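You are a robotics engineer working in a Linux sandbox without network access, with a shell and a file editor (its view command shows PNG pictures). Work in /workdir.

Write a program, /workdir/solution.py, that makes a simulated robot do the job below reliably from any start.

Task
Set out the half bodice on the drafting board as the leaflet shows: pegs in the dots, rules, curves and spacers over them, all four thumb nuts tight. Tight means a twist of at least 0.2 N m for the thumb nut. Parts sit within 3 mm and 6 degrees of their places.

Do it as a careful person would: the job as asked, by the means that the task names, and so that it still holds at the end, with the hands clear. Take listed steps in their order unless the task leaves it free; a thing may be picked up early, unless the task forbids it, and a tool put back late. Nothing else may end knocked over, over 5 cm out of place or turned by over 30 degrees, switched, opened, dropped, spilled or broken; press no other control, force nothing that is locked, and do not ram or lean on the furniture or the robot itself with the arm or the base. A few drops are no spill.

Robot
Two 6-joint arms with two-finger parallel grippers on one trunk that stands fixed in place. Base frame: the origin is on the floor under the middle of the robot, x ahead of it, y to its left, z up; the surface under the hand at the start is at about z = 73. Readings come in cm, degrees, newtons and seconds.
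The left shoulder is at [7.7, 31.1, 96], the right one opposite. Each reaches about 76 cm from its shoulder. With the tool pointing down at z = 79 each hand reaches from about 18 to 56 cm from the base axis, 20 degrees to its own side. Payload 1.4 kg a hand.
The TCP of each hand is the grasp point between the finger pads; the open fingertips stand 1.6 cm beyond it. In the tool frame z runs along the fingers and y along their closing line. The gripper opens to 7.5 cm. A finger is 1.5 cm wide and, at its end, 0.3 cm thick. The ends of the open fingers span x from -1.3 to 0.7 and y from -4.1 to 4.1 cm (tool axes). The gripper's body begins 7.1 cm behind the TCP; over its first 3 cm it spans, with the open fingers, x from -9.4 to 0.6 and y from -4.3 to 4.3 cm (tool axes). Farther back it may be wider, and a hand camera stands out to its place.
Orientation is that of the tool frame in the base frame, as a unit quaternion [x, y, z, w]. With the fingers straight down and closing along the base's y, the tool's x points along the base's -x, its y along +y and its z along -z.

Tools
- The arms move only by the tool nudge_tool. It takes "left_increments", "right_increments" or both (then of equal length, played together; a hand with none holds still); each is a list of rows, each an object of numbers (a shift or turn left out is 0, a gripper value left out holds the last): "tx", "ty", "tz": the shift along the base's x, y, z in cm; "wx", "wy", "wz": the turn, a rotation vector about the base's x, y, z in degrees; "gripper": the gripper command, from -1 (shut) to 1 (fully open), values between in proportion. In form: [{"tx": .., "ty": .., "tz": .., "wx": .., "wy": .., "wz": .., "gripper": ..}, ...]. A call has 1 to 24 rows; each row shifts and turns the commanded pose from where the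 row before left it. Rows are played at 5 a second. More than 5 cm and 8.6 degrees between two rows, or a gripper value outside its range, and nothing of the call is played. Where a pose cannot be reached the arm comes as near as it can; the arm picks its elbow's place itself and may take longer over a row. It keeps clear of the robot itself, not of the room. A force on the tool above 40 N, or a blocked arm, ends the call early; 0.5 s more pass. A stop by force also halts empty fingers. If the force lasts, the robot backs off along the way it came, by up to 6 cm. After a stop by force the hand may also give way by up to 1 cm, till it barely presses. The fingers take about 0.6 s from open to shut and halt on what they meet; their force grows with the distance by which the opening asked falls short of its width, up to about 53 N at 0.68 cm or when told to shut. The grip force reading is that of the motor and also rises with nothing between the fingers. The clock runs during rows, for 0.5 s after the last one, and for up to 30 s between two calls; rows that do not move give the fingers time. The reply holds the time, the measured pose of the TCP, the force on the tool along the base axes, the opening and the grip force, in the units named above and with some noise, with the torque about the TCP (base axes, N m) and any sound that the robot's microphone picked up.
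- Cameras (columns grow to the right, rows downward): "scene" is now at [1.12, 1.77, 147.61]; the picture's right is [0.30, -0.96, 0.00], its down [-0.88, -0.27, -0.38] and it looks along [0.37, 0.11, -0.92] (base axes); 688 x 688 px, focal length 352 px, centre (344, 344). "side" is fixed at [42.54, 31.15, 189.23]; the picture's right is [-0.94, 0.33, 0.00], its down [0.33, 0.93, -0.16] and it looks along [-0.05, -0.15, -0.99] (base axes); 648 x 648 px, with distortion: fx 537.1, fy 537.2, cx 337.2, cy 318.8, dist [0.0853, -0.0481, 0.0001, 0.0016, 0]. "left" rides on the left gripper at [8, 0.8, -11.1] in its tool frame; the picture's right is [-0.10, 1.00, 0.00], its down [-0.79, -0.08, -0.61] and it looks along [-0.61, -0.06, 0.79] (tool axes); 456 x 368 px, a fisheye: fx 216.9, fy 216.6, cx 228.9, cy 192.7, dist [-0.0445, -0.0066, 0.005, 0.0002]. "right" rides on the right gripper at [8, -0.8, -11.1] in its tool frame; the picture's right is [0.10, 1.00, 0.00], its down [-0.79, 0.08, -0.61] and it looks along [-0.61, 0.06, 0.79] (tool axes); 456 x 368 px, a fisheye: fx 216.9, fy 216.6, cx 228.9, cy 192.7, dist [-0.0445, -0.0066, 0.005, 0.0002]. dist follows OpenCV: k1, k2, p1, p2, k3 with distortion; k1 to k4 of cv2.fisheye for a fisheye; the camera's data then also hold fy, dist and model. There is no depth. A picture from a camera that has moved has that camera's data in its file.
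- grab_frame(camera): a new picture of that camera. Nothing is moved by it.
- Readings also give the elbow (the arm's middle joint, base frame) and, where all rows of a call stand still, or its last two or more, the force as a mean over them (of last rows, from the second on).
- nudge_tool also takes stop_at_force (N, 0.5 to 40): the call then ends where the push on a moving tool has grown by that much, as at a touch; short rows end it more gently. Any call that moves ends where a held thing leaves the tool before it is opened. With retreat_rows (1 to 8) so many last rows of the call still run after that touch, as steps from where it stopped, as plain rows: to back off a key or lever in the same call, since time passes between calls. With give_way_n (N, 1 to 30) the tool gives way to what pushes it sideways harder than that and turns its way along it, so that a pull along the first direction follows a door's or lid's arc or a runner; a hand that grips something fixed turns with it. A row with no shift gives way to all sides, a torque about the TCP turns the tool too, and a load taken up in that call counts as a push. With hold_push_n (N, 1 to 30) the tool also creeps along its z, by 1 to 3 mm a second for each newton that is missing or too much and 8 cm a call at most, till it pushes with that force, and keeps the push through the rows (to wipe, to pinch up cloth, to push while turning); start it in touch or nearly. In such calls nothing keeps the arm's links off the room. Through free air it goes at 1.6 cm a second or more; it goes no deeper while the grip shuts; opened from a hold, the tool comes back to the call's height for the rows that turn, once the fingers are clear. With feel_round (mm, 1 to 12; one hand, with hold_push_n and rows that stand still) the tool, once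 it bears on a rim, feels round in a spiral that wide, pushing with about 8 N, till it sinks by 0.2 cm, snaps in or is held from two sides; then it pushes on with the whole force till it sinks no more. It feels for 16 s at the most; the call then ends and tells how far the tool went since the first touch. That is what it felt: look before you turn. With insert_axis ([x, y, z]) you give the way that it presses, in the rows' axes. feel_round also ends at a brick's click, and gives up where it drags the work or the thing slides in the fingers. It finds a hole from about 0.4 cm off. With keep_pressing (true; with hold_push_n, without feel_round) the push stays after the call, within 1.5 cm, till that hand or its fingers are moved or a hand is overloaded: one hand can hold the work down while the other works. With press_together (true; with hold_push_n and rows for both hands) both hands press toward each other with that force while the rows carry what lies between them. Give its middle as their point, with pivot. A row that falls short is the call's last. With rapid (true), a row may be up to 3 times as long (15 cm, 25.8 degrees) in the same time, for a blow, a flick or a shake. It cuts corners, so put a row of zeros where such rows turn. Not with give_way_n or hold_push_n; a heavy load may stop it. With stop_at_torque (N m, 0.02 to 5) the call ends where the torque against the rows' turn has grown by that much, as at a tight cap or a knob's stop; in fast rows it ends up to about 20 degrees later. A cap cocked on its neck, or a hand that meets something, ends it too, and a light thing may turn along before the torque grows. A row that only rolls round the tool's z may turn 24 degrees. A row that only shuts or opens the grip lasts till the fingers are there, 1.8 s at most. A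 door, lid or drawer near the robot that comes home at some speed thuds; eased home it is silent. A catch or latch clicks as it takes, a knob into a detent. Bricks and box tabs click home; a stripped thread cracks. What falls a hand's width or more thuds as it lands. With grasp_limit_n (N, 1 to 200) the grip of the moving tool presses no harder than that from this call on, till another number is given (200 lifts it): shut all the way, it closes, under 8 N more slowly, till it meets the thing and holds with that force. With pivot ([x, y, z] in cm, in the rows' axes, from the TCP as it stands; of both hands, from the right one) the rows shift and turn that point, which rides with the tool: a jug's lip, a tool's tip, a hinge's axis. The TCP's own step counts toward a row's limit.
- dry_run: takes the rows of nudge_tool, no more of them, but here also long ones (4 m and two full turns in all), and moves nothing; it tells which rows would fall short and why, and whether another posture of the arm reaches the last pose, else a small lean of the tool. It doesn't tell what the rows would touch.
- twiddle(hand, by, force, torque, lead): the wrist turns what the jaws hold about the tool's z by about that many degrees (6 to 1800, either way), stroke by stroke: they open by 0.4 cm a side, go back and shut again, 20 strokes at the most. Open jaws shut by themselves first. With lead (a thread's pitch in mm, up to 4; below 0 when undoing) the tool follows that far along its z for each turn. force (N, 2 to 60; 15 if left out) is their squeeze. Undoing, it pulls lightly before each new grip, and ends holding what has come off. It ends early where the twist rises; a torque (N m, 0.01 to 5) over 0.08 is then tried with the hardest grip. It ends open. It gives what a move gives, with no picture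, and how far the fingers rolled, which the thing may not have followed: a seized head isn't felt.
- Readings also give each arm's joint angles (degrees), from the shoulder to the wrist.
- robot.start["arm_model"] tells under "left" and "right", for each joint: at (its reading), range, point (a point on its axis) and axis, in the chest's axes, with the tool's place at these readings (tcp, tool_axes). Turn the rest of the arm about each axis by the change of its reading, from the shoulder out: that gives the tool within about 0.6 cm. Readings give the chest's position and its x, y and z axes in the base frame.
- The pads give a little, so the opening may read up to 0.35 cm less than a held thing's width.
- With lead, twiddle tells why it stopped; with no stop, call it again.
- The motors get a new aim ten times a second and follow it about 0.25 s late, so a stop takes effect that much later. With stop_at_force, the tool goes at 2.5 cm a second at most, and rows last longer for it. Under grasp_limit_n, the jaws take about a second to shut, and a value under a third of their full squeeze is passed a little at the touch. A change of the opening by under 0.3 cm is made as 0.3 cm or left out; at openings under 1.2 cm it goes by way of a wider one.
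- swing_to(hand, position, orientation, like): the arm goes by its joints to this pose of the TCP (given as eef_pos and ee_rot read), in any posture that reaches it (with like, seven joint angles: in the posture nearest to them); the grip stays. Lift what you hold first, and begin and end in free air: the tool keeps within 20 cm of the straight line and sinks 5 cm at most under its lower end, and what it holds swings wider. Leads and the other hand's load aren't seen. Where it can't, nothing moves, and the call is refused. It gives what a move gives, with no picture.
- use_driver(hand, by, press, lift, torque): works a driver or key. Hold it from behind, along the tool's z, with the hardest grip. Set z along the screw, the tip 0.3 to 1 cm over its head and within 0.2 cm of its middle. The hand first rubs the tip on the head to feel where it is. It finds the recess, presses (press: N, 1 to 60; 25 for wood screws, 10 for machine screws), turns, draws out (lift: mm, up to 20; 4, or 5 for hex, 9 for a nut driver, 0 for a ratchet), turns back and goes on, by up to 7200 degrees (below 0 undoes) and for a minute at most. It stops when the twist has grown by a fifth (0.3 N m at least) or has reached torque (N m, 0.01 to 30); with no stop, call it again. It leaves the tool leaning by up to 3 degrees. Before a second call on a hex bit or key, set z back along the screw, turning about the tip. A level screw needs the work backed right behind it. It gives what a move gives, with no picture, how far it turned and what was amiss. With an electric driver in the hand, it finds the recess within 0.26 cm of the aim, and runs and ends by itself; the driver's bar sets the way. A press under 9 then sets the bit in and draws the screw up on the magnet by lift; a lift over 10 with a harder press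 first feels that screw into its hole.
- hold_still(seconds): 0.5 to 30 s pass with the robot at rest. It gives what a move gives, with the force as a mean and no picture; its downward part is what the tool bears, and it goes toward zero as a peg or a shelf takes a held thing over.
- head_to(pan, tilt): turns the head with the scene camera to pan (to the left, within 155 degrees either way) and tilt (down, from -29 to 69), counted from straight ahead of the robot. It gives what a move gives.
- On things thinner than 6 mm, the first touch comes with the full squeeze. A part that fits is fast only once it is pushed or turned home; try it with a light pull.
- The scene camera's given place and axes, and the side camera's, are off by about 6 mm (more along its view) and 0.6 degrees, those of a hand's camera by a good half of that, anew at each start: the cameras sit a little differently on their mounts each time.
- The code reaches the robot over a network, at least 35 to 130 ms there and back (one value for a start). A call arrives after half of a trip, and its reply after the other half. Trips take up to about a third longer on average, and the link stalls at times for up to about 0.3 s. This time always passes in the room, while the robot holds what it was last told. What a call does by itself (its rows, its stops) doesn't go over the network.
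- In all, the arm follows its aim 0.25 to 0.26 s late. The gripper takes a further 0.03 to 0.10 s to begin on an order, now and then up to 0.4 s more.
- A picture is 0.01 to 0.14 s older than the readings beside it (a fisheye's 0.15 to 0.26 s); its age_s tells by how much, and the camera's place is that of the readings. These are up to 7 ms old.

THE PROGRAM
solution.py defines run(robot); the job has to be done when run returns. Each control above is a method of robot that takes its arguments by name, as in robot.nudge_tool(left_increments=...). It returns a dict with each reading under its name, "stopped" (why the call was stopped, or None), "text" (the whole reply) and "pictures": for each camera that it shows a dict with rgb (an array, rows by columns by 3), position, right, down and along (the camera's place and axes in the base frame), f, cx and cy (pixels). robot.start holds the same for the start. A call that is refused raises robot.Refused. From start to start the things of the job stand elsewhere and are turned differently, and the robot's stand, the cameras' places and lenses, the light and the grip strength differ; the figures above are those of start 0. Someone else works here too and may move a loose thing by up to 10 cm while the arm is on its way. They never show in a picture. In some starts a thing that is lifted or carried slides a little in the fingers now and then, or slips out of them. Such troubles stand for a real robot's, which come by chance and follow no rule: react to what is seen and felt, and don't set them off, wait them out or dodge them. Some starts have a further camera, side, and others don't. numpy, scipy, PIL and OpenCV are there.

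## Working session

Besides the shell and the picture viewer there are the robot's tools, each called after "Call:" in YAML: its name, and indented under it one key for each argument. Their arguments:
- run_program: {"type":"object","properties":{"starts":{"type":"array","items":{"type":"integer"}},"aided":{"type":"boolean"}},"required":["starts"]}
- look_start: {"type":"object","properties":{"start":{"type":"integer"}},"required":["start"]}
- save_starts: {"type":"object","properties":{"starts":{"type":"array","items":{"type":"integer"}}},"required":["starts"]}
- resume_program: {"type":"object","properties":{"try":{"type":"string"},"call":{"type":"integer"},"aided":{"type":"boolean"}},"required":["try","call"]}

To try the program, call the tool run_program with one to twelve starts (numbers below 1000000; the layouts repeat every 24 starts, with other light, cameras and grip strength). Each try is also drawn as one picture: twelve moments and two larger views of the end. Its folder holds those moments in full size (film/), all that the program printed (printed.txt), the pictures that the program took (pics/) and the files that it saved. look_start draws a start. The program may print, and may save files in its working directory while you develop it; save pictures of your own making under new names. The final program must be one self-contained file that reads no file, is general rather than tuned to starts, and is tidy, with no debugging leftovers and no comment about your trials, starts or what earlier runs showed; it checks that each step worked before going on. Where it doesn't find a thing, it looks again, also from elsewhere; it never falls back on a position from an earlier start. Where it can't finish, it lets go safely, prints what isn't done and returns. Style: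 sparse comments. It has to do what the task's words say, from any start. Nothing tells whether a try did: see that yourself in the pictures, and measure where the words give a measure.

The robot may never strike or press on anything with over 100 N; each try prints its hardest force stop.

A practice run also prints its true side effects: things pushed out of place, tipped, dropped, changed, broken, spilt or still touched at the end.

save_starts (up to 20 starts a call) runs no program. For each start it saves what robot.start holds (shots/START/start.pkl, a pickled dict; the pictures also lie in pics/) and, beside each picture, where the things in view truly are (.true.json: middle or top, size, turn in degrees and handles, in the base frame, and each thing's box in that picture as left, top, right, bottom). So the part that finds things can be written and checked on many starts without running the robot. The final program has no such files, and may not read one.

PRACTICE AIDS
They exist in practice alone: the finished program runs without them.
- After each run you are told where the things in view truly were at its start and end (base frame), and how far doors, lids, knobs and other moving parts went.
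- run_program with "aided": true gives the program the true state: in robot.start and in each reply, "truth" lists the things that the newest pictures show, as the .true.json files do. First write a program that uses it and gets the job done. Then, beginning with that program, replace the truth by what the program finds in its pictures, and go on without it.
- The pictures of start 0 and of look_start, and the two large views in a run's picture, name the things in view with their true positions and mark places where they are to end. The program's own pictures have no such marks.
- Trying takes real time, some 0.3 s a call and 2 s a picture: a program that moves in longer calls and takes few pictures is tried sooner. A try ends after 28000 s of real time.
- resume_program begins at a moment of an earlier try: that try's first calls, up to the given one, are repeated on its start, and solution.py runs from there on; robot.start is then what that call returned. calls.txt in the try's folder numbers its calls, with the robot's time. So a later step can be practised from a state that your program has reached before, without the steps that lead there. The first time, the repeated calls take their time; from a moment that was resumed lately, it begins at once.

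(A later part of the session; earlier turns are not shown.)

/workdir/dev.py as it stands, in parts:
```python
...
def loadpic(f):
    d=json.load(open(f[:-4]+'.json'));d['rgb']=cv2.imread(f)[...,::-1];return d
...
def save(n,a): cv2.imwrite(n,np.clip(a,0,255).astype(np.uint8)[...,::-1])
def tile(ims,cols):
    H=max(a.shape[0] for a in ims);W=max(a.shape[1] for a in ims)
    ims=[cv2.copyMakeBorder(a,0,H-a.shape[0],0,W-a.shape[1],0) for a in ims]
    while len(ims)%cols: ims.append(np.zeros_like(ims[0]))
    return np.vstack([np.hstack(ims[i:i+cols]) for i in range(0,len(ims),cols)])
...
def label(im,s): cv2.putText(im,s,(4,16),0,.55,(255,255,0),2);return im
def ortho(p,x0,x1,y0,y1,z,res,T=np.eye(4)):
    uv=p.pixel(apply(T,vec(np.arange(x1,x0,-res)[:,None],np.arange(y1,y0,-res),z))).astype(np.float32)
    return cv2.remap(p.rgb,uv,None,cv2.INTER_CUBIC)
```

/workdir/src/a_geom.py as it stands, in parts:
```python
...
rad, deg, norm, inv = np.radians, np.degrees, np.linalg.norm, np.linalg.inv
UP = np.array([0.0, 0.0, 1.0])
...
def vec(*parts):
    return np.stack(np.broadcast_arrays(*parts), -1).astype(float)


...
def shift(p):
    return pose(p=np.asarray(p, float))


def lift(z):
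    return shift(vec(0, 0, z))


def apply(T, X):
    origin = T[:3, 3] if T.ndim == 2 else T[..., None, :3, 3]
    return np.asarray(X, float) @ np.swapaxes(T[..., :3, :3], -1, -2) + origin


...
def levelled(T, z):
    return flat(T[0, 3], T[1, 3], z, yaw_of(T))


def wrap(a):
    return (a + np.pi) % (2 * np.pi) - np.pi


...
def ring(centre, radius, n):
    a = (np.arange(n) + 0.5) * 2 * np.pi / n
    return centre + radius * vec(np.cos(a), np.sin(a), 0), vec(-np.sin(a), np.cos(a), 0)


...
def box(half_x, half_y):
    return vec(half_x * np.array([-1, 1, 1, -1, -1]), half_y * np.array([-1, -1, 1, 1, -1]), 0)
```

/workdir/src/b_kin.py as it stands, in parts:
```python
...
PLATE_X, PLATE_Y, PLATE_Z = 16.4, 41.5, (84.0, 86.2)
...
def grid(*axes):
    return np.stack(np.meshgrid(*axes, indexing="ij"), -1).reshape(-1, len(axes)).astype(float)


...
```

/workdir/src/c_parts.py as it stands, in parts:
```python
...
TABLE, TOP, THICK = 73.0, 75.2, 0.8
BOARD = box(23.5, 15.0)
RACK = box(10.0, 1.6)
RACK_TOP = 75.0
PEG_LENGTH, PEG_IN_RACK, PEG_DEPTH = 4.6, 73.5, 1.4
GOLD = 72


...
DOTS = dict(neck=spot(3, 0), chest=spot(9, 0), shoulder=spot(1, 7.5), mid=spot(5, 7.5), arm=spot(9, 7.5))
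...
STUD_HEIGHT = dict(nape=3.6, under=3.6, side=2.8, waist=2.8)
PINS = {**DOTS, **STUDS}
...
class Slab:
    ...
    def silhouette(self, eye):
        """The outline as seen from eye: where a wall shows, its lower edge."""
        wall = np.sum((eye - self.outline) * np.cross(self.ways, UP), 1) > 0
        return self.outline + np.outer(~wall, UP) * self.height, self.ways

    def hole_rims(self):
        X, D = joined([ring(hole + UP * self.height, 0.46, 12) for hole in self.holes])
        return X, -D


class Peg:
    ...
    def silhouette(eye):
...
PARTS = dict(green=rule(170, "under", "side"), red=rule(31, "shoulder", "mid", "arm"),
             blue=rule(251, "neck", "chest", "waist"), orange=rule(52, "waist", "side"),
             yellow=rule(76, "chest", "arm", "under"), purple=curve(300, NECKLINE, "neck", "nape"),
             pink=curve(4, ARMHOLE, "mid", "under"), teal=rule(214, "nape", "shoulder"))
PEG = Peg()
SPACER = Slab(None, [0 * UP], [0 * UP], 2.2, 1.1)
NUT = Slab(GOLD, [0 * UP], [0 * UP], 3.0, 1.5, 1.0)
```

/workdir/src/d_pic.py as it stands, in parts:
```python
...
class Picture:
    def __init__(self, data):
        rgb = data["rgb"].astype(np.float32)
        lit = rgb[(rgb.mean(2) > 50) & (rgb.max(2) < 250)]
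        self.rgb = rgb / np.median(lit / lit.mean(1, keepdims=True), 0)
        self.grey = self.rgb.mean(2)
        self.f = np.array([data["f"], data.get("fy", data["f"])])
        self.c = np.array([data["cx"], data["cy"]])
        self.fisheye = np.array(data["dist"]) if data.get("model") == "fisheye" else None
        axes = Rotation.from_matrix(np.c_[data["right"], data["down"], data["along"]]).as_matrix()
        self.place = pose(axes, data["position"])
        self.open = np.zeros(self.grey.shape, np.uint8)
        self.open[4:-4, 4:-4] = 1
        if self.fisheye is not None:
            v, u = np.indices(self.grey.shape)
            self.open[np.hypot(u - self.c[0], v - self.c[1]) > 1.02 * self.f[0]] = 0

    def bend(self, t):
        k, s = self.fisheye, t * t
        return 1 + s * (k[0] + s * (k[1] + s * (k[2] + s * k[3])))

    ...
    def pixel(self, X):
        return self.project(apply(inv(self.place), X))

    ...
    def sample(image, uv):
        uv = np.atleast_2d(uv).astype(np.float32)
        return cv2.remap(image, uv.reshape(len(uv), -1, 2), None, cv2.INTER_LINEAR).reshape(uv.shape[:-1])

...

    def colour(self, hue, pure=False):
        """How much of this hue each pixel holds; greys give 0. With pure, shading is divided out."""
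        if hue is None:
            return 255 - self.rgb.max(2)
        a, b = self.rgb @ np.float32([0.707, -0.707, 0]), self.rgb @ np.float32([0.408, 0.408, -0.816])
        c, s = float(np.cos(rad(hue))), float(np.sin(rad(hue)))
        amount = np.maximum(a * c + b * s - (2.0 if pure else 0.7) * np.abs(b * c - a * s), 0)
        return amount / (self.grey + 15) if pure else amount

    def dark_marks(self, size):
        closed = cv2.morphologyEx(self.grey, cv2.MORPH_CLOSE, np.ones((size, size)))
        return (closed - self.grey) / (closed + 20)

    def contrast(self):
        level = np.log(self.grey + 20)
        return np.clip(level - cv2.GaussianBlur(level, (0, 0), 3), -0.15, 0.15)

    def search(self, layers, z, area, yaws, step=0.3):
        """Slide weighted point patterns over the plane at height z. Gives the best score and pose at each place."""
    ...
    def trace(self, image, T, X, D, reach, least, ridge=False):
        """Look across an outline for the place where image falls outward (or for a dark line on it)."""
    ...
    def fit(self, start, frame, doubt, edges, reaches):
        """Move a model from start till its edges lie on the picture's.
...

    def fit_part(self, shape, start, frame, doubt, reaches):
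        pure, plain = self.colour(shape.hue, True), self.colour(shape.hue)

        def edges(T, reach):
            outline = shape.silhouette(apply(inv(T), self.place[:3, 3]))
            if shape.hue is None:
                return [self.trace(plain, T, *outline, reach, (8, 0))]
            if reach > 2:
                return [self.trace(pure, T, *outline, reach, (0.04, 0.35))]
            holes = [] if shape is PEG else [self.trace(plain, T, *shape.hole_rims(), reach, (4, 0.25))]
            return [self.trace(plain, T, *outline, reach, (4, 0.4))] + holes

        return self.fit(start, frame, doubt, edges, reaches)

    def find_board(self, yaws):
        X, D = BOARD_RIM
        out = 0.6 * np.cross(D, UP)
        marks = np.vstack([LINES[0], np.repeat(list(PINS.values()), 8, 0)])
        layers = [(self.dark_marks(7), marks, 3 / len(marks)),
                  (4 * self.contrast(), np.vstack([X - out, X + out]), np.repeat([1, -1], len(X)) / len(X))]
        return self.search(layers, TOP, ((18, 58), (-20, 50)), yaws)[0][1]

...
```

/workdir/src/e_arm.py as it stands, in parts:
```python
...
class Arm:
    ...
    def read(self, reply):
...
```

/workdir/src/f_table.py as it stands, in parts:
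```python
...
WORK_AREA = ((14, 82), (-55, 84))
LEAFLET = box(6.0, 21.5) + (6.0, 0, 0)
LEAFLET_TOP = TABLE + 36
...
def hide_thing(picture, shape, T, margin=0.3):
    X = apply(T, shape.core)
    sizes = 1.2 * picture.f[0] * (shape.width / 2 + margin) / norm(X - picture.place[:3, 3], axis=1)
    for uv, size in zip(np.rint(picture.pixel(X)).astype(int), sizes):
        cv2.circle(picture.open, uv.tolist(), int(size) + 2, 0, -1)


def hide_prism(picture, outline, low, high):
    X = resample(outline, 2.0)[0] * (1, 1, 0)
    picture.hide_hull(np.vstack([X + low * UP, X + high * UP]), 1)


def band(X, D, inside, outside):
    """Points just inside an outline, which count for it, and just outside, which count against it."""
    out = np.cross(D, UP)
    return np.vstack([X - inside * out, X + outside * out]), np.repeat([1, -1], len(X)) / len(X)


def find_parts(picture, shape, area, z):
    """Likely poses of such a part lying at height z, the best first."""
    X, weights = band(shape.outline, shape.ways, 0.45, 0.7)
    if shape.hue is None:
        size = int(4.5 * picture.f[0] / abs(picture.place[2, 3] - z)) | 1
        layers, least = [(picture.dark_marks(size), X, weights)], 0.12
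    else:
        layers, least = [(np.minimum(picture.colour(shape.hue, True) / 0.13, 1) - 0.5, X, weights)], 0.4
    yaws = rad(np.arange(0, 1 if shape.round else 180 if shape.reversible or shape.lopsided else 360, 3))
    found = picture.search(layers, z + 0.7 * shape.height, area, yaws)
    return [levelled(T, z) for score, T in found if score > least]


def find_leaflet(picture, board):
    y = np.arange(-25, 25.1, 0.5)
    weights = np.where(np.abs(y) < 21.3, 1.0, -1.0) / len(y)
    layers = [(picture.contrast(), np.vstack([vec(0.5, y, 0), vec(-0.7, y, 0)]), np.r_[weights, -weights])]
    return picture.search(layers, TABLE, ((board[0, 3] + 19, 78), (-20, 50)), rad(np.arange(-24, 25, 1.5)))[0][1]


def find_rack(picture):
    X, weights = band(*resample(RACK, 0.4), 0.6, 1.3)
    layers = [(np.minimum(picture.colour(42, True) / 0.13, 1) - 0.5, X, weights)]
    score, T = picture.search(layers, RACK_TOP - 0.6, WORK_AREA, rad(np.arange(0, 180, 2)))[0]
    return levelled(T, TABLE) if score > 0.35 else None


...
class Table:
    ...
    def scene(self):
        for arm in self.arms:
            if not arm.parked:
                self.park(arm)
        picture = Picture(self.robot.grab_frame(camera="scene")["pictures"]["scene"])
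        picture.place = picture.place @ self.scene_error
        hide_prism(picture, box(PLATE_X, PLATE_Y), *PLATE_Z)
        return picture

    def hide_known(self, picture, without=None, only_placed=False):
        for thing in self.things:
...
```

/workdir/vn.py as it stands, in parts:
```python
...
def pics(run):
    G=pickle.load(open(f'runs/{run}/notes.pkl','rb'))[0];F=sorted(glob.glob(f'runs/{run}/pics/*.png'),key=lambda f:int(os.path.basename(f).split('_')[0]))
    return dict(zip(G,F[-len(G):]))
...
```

View /workdir/v/a.png

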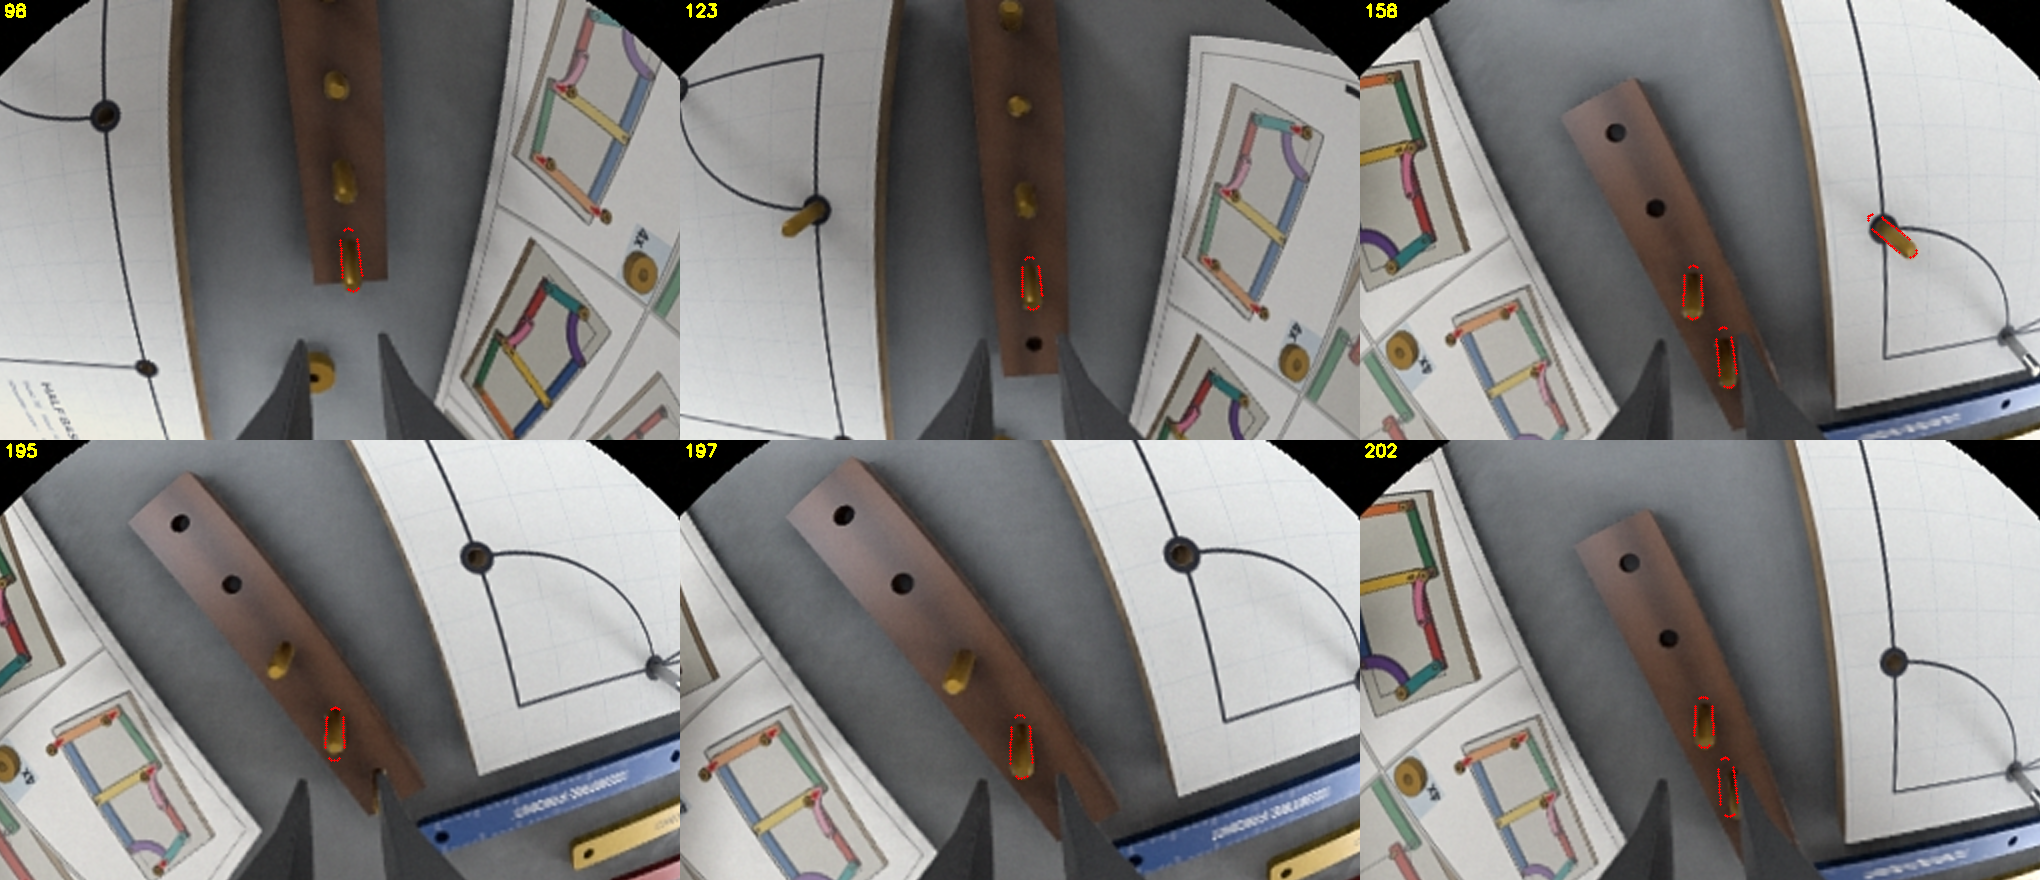

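```bash
cd /workdir && python3 - <<'E'
s=open('src/c_parts.py').read()
s=s.replace("PEG_LENGTH, PEG_IN_RACK, PEG_DEPTH = 4.6, 73.5, 1.4","PEG_LENGTH, PEG_IN_RACK, PEG_DEPTH = 4.6, 73.5, 1.5")
s=s.rstrip()+'''


class Place:
    """Where something is to end, and the mouths where it meets its pins or its hole, in the board's frame."""

    def __init__(self, name, shape, pins, level):
        self.name, self.shape = name, shape
        self.pose = shift((PINS[pins[0]] if shape.round else shape.home) + level * UP)
        tops = [0 if shape is PEG else STUD_HEIGHT.get(pin, PEG_LENGTH - PEG_DEPTH) for pin in pins]
        self.mouths = np.array([PINS[pin] for pin in pins]) + np.outer(tops, UP)


def layer(level, *names):
    return [Place(f"the {name} part", *PARTS[name], level * THICK) for name in names]


def on_pins(what, shape, **levels):
    return [Place(f"the {what} at the {pin} point", shape, [pin], level * THICK) for pin, level in levels.items()]


STEPS = (on_pins("peg", PEG, **dict.fromkeys(DOTS, -PEG_DEPTH / THICK)) + layer(0, "green", "red", "blue")
         + on_pins("spacer", SPACER, nape=0, shoulder=1, mid=1) + layer(1, "orange", "yellow", "purple")
         + layer(2, "pink", "teal") + on_pins("thumb nut", NUT, waist=2, side=2, nape=3, under=3))


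'''
open('src/c_parts.py','w').write(s)

s=open('src/d_pic.py').read()
a=s.index("    def fit_part(self");b=s.index("    def find_board")
s=s[:a]+'''    def fit_part(self, shape, start, frame, doubt, reaches, floor=0):
        pure, plain = self.colour(shape.hue, True), self.colour(shape.hue)

        def edges(T, reach):
            X, D = shape.silhouette(apply(inv(T), self.place[:3, 3]))
            shown = apply(T, X)[:, 2] > floor
            if shape.hue is None:
                return [self.trace(plain, T, X, D, reach, (8, 0))]
            if reach > 2 or shape is PEG:
                return [self.trace(pure, T, X[shown], D[shown], reach, (0.04, 0.35))]
            return [self.trace(plain, T, X, D, reach, (4, 0.4)), self.trace(plain, T, *shape.hole_rims(), reach, (4, 0.25))]

        return self.fit(start, frame, doubt, edges, reaches)

'''+s[b:]
open('src/d_pic.py','w').write(s)
E
cat > an21.py <<'E'
from vn import *
run='017_start0';N=pickle.load(open(f'runs/{run}/notes.pkl','rb'))[1];P=pics(run);ims=[]
for tag,m,place,op,name,T in N:
    if name!='peg' or T is None: continue
    p=Picture(loadpic(P[m]));p.place=place;p.open=cv2.imdecode(op,0)
    if tag=='sight':
        T2,sh,c,l=p.fit_part(PEG,T,T@lift(4.6),(rad(0.2), rad(0.2), 1e-4, 0.4, 0.4, 0.03),(6,4,2,1.5),75.3)
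        print(m,tag,round(sh,2),c,T[:2,3],T2[:2,3])
E
python3 an21.py
```

```text
98 sight 0.83 19 [55.23 22.84] [55.19 22.88]
100 sight 0.91 21 [55.14 22.6 ] [55.1  22.62]
103 sight 0.78 18 [55.17 22.56] [55.14 22.6 ]
123 sight 0.91 21 [54.54 26.59] [54.52 26.58]
125 sight 0.91 21 [54.59 26.57] [54.59 26.56]
158 sight 0.87 20 [53.83 30.01] [53.82 30.06]
158 sight 1.0 14 [53.25 33.93] [53.23 34.05]
158 sight 0.87 20 [44.3  29.33] [44.32 29.3 ]
161 sight 0.83 19 [44.49 29.51] [44.47 29.52]
163 sight 0.61 14 [44.46 29.53] [44.43 29.52]
195 sight 0.91 21 [53.4  34.53] [53.25 34.33]
197 sight 0.87 20 [53.35 34.25] [53.33 34.33]
198 sight 0.74 17 [53.34 34.25] [53.33 34.32]
198 sight 0.91 21 [53.91 30.34] [53.95 30.38]
202 sight 0.61 14 [53.97 30.25] [54.01 30.32]
202 sight 0.89 8 [53.76 33.94] [53.28 34.01]
```

```bash
cd /workdir && cat > an22.py <<'E'
from dev import *
ims=[]
for run in ['009_start1','010_start7','010_start20','010_start13']:
    run='runs/'+run;o=pickle.load(open(run+'/log.pkl','rb'))
    p=Picture(loadpic(sorted(glob.glob(run+'/pics/*scene.png'))[1]));p.place=o['scene']
    ims.append(label(ortho(p,12,80,-50,85,73.6,.15),run))
save('v/a.png',tile(ims,2))
E
python3 an22.py
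```

```text
(no output)
```

View /workdir/v/a.png

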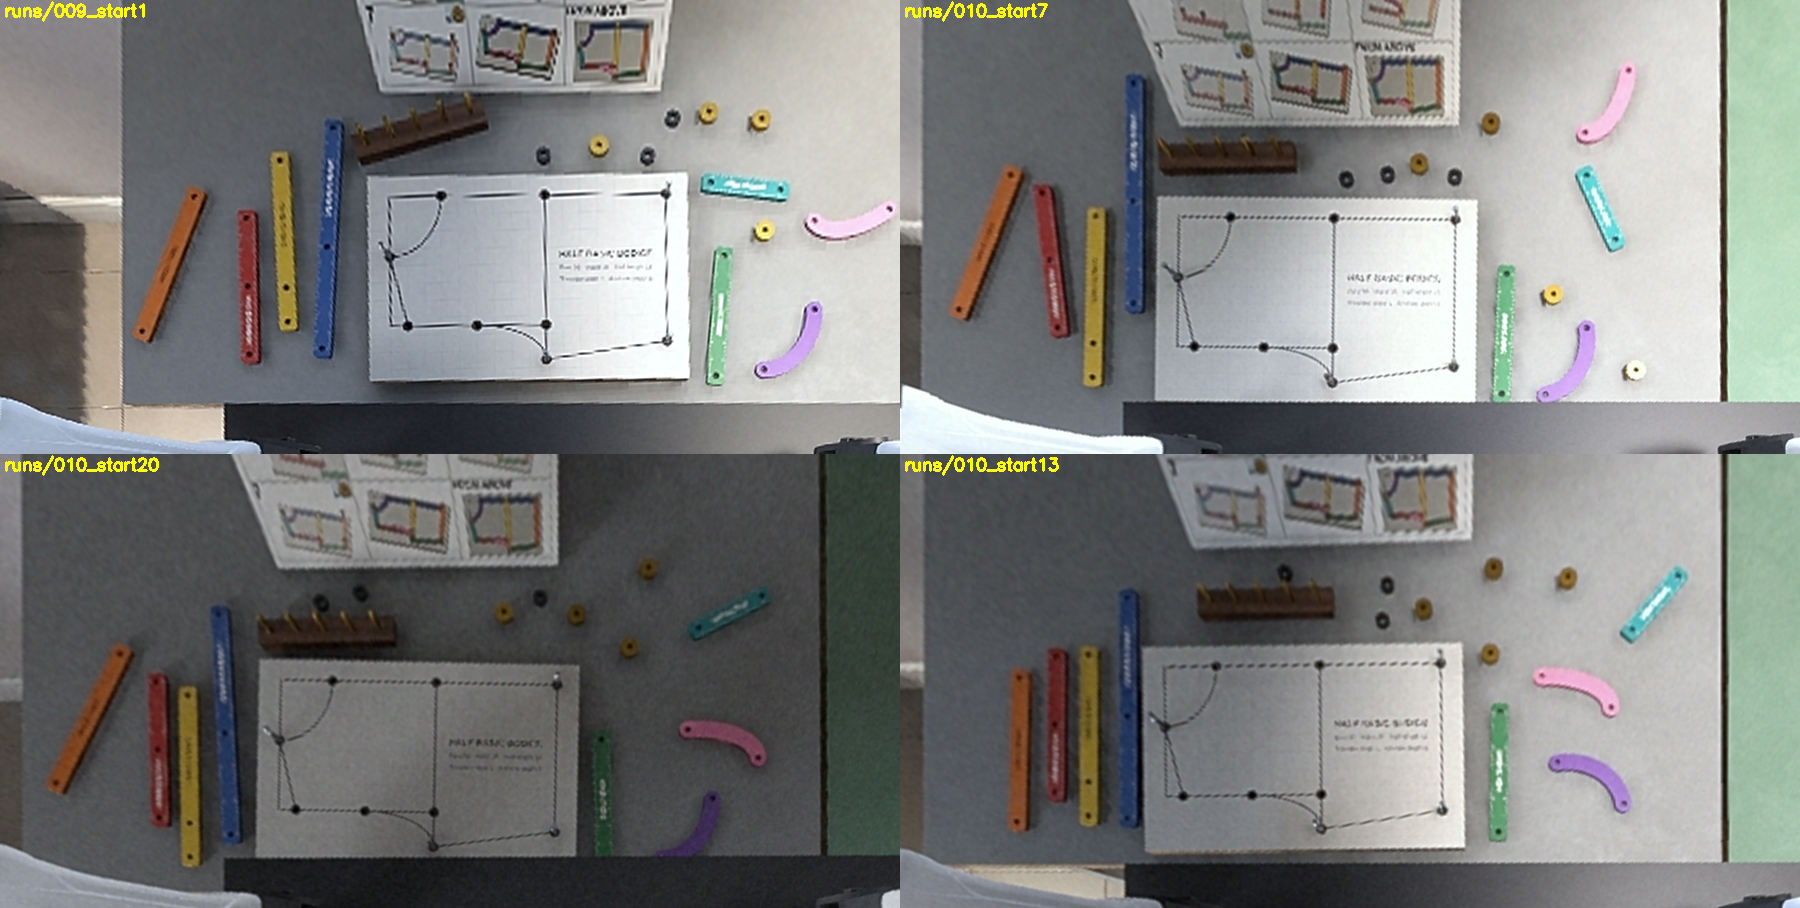

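```bash
cd /workdir && python3 - <<'E'
s=open('src/f_table.py').read()
a=s.index("def find_parts(");b=s.index("def find_leaflet")
s=s[:a]+'''def find_slabs(picture, shape, area, z):
    """Scores and poses of where such a rule or curve may lie at height z, the best first."""
    X, weights = band(shape.outline, shape.ways, 0.45, 0.7)
    layers = [(np.minimum(picture.colour(shape.hue, True) / 0.1, 1) - 0.5, X, weights)]
    yaws = rad(np.arange(0, 180 if shape.reversible or shape.lopsided else 360, 3))
    return [(score, levelled(T, z)) for score, T in picture.search(layers, z + 0.7 * THICK, area, yaws) if score > 0.3]


def find_discs(picture, shape, area, z):
    """The same for a nut or a spacer, which has to stand out from the ground on nearly all sides."""
    step, radius = 0.15, shape.width / 2
    xs, ys = (np.arange(lo - 3, hi + 3, step) for lo, hi in area)
    uv = picture.pixel(vec(xs[:, None], ys, z + 0.6 * shape.height))
    brightest = np.log(picture.rgb.max(2) + 10)
    if shape is SPACER:
        images = [-brightest - 0.5 * np.ptp(picture.rgb, axis=2) / (picture.grey + 15)]
    else:
        images = [picture.colour(GOLD, True), np.log(picture.rgb[..., :2].min(2) + 10)]
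    seen, score = picture.sample(picture.open, uv) > 0, 0
    for image in images:
        view = cv2.GaussianBlur(picture.sample(image, uv), (0, 0), 1.3)
        steps = []
        for way in ring(0, 1, 16)[0][:, :2]:
            inner, outer = (-np.rint(way * r / step).astype(int) for r in (0.62 * radius, radius + 0.75))
            steps.append((np.roll(view, inner, (0, 1)) - np.roll(view, outer, (0, 1))) * np.roll(seen, inner, (0, 1)))
        score = np.maximum(score, np.sort(np.minimum(steps, 0.5), 0)[2:8].mean(0))
    score = cv2.GaussianBlur(score, (0, 0), 1)[20:-20, 20:-20]
    peaks = np.argwhere((score == cv2.dilate(score, np.ones((21, 21)))) & (score > 0.08))
    return [(score[i, j], shift((xs[i + 20], ys[j + 20], z))) for i, j in sorted(map(tuple, peaks), key=lambda p: -score[p])]


'''+s[b:]
open('src/f_table.py','w').write(s)
E
cat > an22.py <<'E'
from dev import *
ims=[]
for run in ['009_start1','010_start7','010_start20','010_start13','010_start2','011_start0']:
    st=int(run.split('start')[1]);run='runs/'+run
    p=Picture(loadpic(sorted(glob.glob(run+'/pics/*scene.png'))[1]))
    if st: o=pickle.load(open(run+'/log.pkl','rb'));p.place=o['scene']
    else: o=pickle.load(open(run+'/cks.pkl','rb'))[91]['job'];p.place=p.place@o['scene_error']
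    hide_prism(p,box(PLATE_X,PLATE_Y),*PLATE_Z);hide_prism(p, apply(o['leaflet'], LEAFLET), TABLE, LEAFLET_TOP);hide_prism(p, apply(o['board'], BOARD), TOP - 0.5, TOP)
    s=[]
    for n,(shape,_) in PARTS.items():
        f=find_slabs(p,shape,WORK_AREA,TABLE)
        if not f: s.append(n+' none');continue
        uv=p.pixel(apply(f[0][1],shape.outline*0+np.array([shape.spine[norm(shape.spine-x,axis=1).argmin()] for x in shape.outline])*.45+shape.outline*.55+.8*UP));c=np.median(np.stack([p.sample(np.ascontiguousarray(p.rgb[...,k]),uv) for k in range(3)],1),0)
        s.append('%s %.2f/%.2f h%+d'%(n,f[0][0],([x[0] for x in f if norm(x[1][:2,3]-f[0][1][:2,3])>12]+[0])[0],deg(wrap(np.arctan2(c@[.408,.408,-.816],c@[.707,-.707,0])-rad(shape.hue)))))
    print(st,*s,sep='; ')
    for shape in (NUT,SPACER):
        t0=time.time();print('   ',['%.2f %d %d'%(s,T[0,3],T[1,3]) for s,T in find_discs(p,shape,WORK_AREA,TABLE)[:7]],round(time.time()-t0,1))
E
python3 an22.py
```

```text
1; green 0.92/0.00 h-3; red 0.92/0.66 h-1; blue 0.37/0.00 h-4; orange 0.73/0.66 h+0; yellow 0.79/0.52 h+1; purple 0.94/0.00 h+1; pink none; teal 0.83/0.00 h-2
    ['0.38 61 -28', '0.34 62 -21', '0.32 34 42', '0.31 31 41', '0.31 57 -4', '0.27 39 42', '0.25 55 42'] 0.2
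    ['0.50 62 -15', '0.50 56 3', '0.50 56 -12', '0.33 56 30', '0.33 57 25', '0.31 58 22', '0.30 60 12'] 0.1
7; green 0.90/0.38 h-2; red 0.70/0.42 h+0; blue 0.52/0.32 h+0; orange 0.71/0.41 h-21; yellow 0.71/0.41 h+1; purple 0.88/0.00 h+3; pink 0.75/0.00 h-11; teal 0.90/0.00 h-3
    ['0.44 55 7', '0.42 61 -3', '0.33 35 -12', '0.30 45 82', '0.25 23 56', '0.25 47 55', '0.24 21 83'] 0.2
    ['0.50 53 1', '0.50 53 11', '0.50 53 18', '0.34 31 59', '0.31 47 53', '0.30 41 53', '0.28 50 61'] 0.1
20; green 0.75/0.41 h-2; red 0.67/0.32 h+0; blue 0.65/0.00 h+0; orange 0.65/0.32 h-20; yellow 0.54/0.45 h+0; purple 0.73/0.00 h-4; pink 0.70/0.00 h+4; teal 0.76/0.00 h-1
    ['0.43 56 9', '0.43 51 -9', '0.42 55 -1', '0.41 62 -12', '0.35 43 56', '0.26 41 57', '0.26 26 56'] 0.2
    ['0.50 59 30', '0.50 58 3', '0.49 57 36', '0.41 27 58', '0.39 36 58', '0.38 32 58', '0.38 29 58'] 0.1
13; green 0.93/0.39 h-7; red 0.82/0.40 h+0; blue 0.51/0.00 h+0; orange 0.77/0.43 h-1; yellow 0.68/0.36 h+1; purple 0.87/0.00 h+0; pink 0.74/0.00 h-6; teal 0.86/0.00 h-2
    ['0.39 61 -15', '0.39 50 -3', '0.37 62 -3', '0.37 56 6', '0.27 47 82', '0.26 33 56', '0.24 49 56'] 0.1
    ['0.50 55 12', '0.50 60 11', '0.50 62 27', '0.39 29 59', '0.33 14 -53', '0.33 33 59', '0.31 38 59'] 0.1
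2; green 0.55/0.00 h-19; red 0.73/0.34 h+0; blue 0.63/0.00 h+0; orange 0.73/0.44 h-20; yellow 0.78/0.51 h+0; purple 0.93/0.00 h+11; pink 0.97/0.00 h+9; teal 0.95/0.00 h-10
    ['0.45 61 -11', '0.45 62 -5', '0.44 66 -18', '0.43 76 -19', '0.28 18 51', '0.28 22 49', '0.26 46 49'] 0.2
    ['0.50 60 2', '0.50 57 10', '0.50 59 16', '0.40 35 47', '0.38 27 47', '0.37 41 47', '0.36 38 47'] 0.1
0; green 0.77/0.45 h+9; red 0.68/0.64 h+0; blue 0.50/0.00 h-1; orange 0.79/0.63 h-21; yellow 0.70/0.39 h+0; purple 0.56/0.00 h-3; pink 0.93/0.00 h-3; teal 0.78/0.00 h+0
    ['0.50 54 13', '0.47 68 -7', '0.44 55 -5', '0.33 44 -13', '0.31 41 50', '0.25 20 51', '0.22 17 52'] 0.2
    ['0.41 50 -16', '0.39 58 -16', '0.36 55 1', '0.28 51 36', '0.25 53 20', '0.25 44 42', '0.23 52 31'] 0.1
```

```bash
cd /workdir && python3 - <<'E'
s=open('src/d_pic.py').read()
s=s.replace('''        rgb = data["rgb"].astype(np.float32)
        lit = rgb[(rgb.mean(2) > 50) & (rgb.max(2) < 250)]
        self.rgb = rgb / np.median(lit / lit.mean(1, keepdims=True), 0)
        self.grey = self.rgb.mean(2)
''','''        self.rgb = data["rgb"].astype(np.float32)
        self.balance(self.rgb.reshape(-1, 3))
''')
s=s.replace('''    def bend(self''','''    def balance(self, samples):
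        """Take out the colour cast, given pixels that are mostly grey."""
        lit = samples[(samples.mean(1) > 30) & (samples.max(1) < 250)]
        if len(lit):
            self.rgb = self.rgb / np.median(lit / lit.mean(1, keepdims=True), 0)
        self.grey = self.rgb.mean(2)

    def bend(self''')
s=s.replace('''    def colour(self, hue, pure=False):
        """How much of this hue each pixel holds; greys give 0. With pure, shading is divided out."""
        if hue is None:
            return 255 - self.rgb.max(2)
        a, b = self.rgb @ np.float32([0.707, -0.707, 0]), self.rgb @ np.float32([0.408, 0.408, -0.816])
        c, s = float(np.cos(rad(hue))), float(np.sin(rad(hue)))
        amount = np.maximum(a * c + b * s - (2.0 if pure else 0.7) * np.abs(b * c - a * s), 0)
        return amount / (self.grey + 15) if pure else amount
''','''    def colour(self, hue, pure=False):
        """How much of this hue each pixel holds; greys give 0. With pure, shading and neighbouring hues are left out."""
        if hue is None:
            return 255 - self.rgb.max(2)
        a, b = self.rgb @ np.float32([0.707, -0.707, 0]), self.rgb @ np.float32([0.408, 0.408, -0.816])
        c, s = float(np.cos(rad(hue))), float(np.sin(rad(hue)))
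        along, across = a * c + b * s, b * c - a * s
        if not pure:
            return np.maximum(along - 0.7 * np.abs(across), 0)
        below, above = (float(np.tan(rad(gap))) for gap in HUE_GAPS[hue])
        return np.maximum(along - np.maximum(across / above, -across / below), 0) / (self.grey + 15)

    def patches(self, hue, size):
        """Near 1 where this hue is at its strongest within size pixels, 0 where it is missing."""
        amount = self.colour(hue, True)
        return amount / (cv2.dilate(cv2.blur(amount, (3, 3)), np.ones((size, size))) + 0.04)
''')
open('src/d_pic.py','w').write(s)
s=open('src/c_parts.py').read()
s=s.replace("GOLD = 72\n","GOLD, WOOD = 72, 42\n# How far each hue may stray downward and upward.\nHUE_GAPS = {4: (45, 20), 31: (18, 14), WOOD: (25, 20), 52: (14, 16), GOLD: (24, 30), 76: (17, 35), 170: (50, 32),\n            214: (32, 26), 251: (26, 32), 300: (32, 42)}\n")
open('src/c_parts.py','w').write(s)
s=open('src/f_table.py').read()
s=s.replace("    layers = [(np.minimum(picture.colour(shape.hue, True) / 0.1, 1) - 0.5, X, weights)]\n","    size = int(5 * picture.f[0] / (picture.place[2, 3] - z)) | 1\n    layers = [(np.minimum(picture.patches(shape.hue, size) / 0.6, 1) - 0.5, X, weights)]\n")
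s=s.replace("picture.colour(42, True)","picture.colour(WOOD, True)")
s=s.replace("images = [picture.colour(GOLD, True), np.log","images = [1.5 * picture.colour(GOLD, True), np.log").replace("np.minimum(steps, 0.5)","np.minimum(steps, 0.7)")
s=s.replace('''        picture.place = picture.place @ self.scene_error
        hide_prism(picture, box(PLATE_X, PLATE_Y), *PLATE_Z)
''','''        picture.place = picture.place @ self.scene_error
        u, v = picture.pixel(grid(range(22, 58), range(-35, 65), [TABLE])).astype(int).clip(0, len(picture.grey) - 1).T
        picture.balance(picture.rgb[v, u])
        hide_prism(picture, box(PLATE_X, PLATE_Y), *PLATE_Z)
''')
open('src/f_table.py','w').write(s)
s=open('an22.py').read()
s=s.replace("    s=[]\n","    s=[];u, v = p.pixel(grid(range(22, 58), range(-35, 65), [TABLE])).astype(int).clip(0, 687).T;p.balance(p.rgb[v,u])\n")
s=s.replace("    print(st,*s","        hide_thing(p,shape,f[0][1],-0.1)\n    R=find_rack(p);hide_prism(p, apply(R, RACK * (1, 0.8, 1)), TABLE + 1, PEG_IN_RACK + PEG_LENGTH - 1.5)\n    print(st,*s")
open('an22.py','w').write(s)
E
python3 an22.py
```

```text
1; green 0.79/0.00 h-13; red 0.87/0.36 h+0; blue 0.74/0.34 h+0; orange 0.84/0.37 h+0; yellow 0.86/0.36 h+0; purple 0.81/0.00 h+12; pink 0.70/0.38 h+0; teal 0.75/0.39 h-7
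    ['0.58 61 -28', '0.53 63 -21', '0.51 57 -4', '0.41 45 -29', '0.20 19 83', '0.20 49 76', '0.14 49 67'] 0.2
    ['0.70 62 -15', '0.69 56 -12', '0.66 56 3', '0.26 62 -53', '0.26 41 -53', '0.26 24 -53', '0.25 33 -53'] 0.1
7; green 0.82/0.46 h-2; red 0.83/0.37 h+0; blue 0.72/0.30 h+0; orange 0.84/0.43 h+0; yellow 0.86/0.31 h+0; purple 0.88/0.00 h+4; pink 0.74/0.39 h-11; teal 0.85/0.38 h-3
    ['0.64 55 7', '0.60 61 -3', '0.52 35 -12', '0.30 45 82', '0.27 21 83', '0.10 20 -8', '0.08 24 -25'] 0.2
    ['0.69 53 1', '0.69 53 18', '0.69 53 11', '0.23 81 -38', '0.21 40 -38', '0.21 53 -55', '0.21 69 -38'] 0.1
20; green 0.68/0.43 h-2; red 0.83/0.32 h+0; blue 0.78/0.00 h+0; orange 0.82/0.00 h+0; yellow 0.75/0.33 h+0; purple 0.71/0.00 h-4; pink 0.81/0.35 h+4; teal 0.81/0.00 h+0
    ['0.64 56 9', '0.64 51 -9', '0.62 55 -1', '0.61 62 -12', '0.13 20 51', '0.13 45 82', '0.10 20 -22'] 0.1
    ['0.62 59 30', '0.61 58 3', '0.56 57 36', '0.21 33 -38', '0.20 28 -38', '0.19 69 -38', '0.19 46 -38'] 0.1
13; green 0.83/0.45 h-6; red 0.85/0.37 h+0; blue 0.66/0.38 h+0; orange 0.88/0.43 h-1; yellow 0.87/0.41 h+1; purple 0.90/0.00 h+0; pink 0.74/0.00 h-8; teal 0.83/0.36 h-1
    ['0.58 50 -3', '0.58 61 -15', '0.55 62 -3', '0.54 56 6', '0.27 47 82', '0.18 15 52', '0.12 17 72'] 0.1
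    ['0.69 55 12', '0.68 60 12', '0.65 62 27', '0.34 14 -53', '0.23 80 -38', '0.21 25 -38', '0.21 34 -38'] 0.1
2; green 0.85/0.48 h-10; red 0.76/0.39 h-1; blue 0.73/0.36 h+1; orange 0.88/0.44 h+0; yellow 0.92/0.33 h+2; purple 0.95/0.00 h+1; pink 0.94/0.43 h+0; teal 0.87/0.42 h-4
    ['0.68 61 -11', '0.68 66 -18', '0.68 62 -5', '0.67 76 -19', '0.28 18 51', '0.27 22 83', '0.23 51 -5'] 0.2
    ['0.69 60 2', '0.69 57 10', '0.69 59 16', '0.23 21 -44', '0.21 47 -44', '0.20 40 -44', '0.20 24 -44'] 0.1
0; green 0.74/0.44 h+6; red 0.80/0.34 h+0; blue 0.70/0.00 h+0; orange 0.86/0.38 h+0; yellow 0.78/0.38 h+0; purple 0.54/0.00 h+0; pink 0.90/0.30 h+0; teal 0.78/0.42 h+0
    ['0.70 68 -7', '0.60 54 13', '0.43 55 -5', '0.32 44 -13', '0.17 44 77'] 0.2
    ['0.41 50 -16', '0.39 58 -16', '0.36 55 1', '0.22 52 13', '0.22 42 -12', '0.19 34 -43', '0.18 73 -43'] 0.1
```

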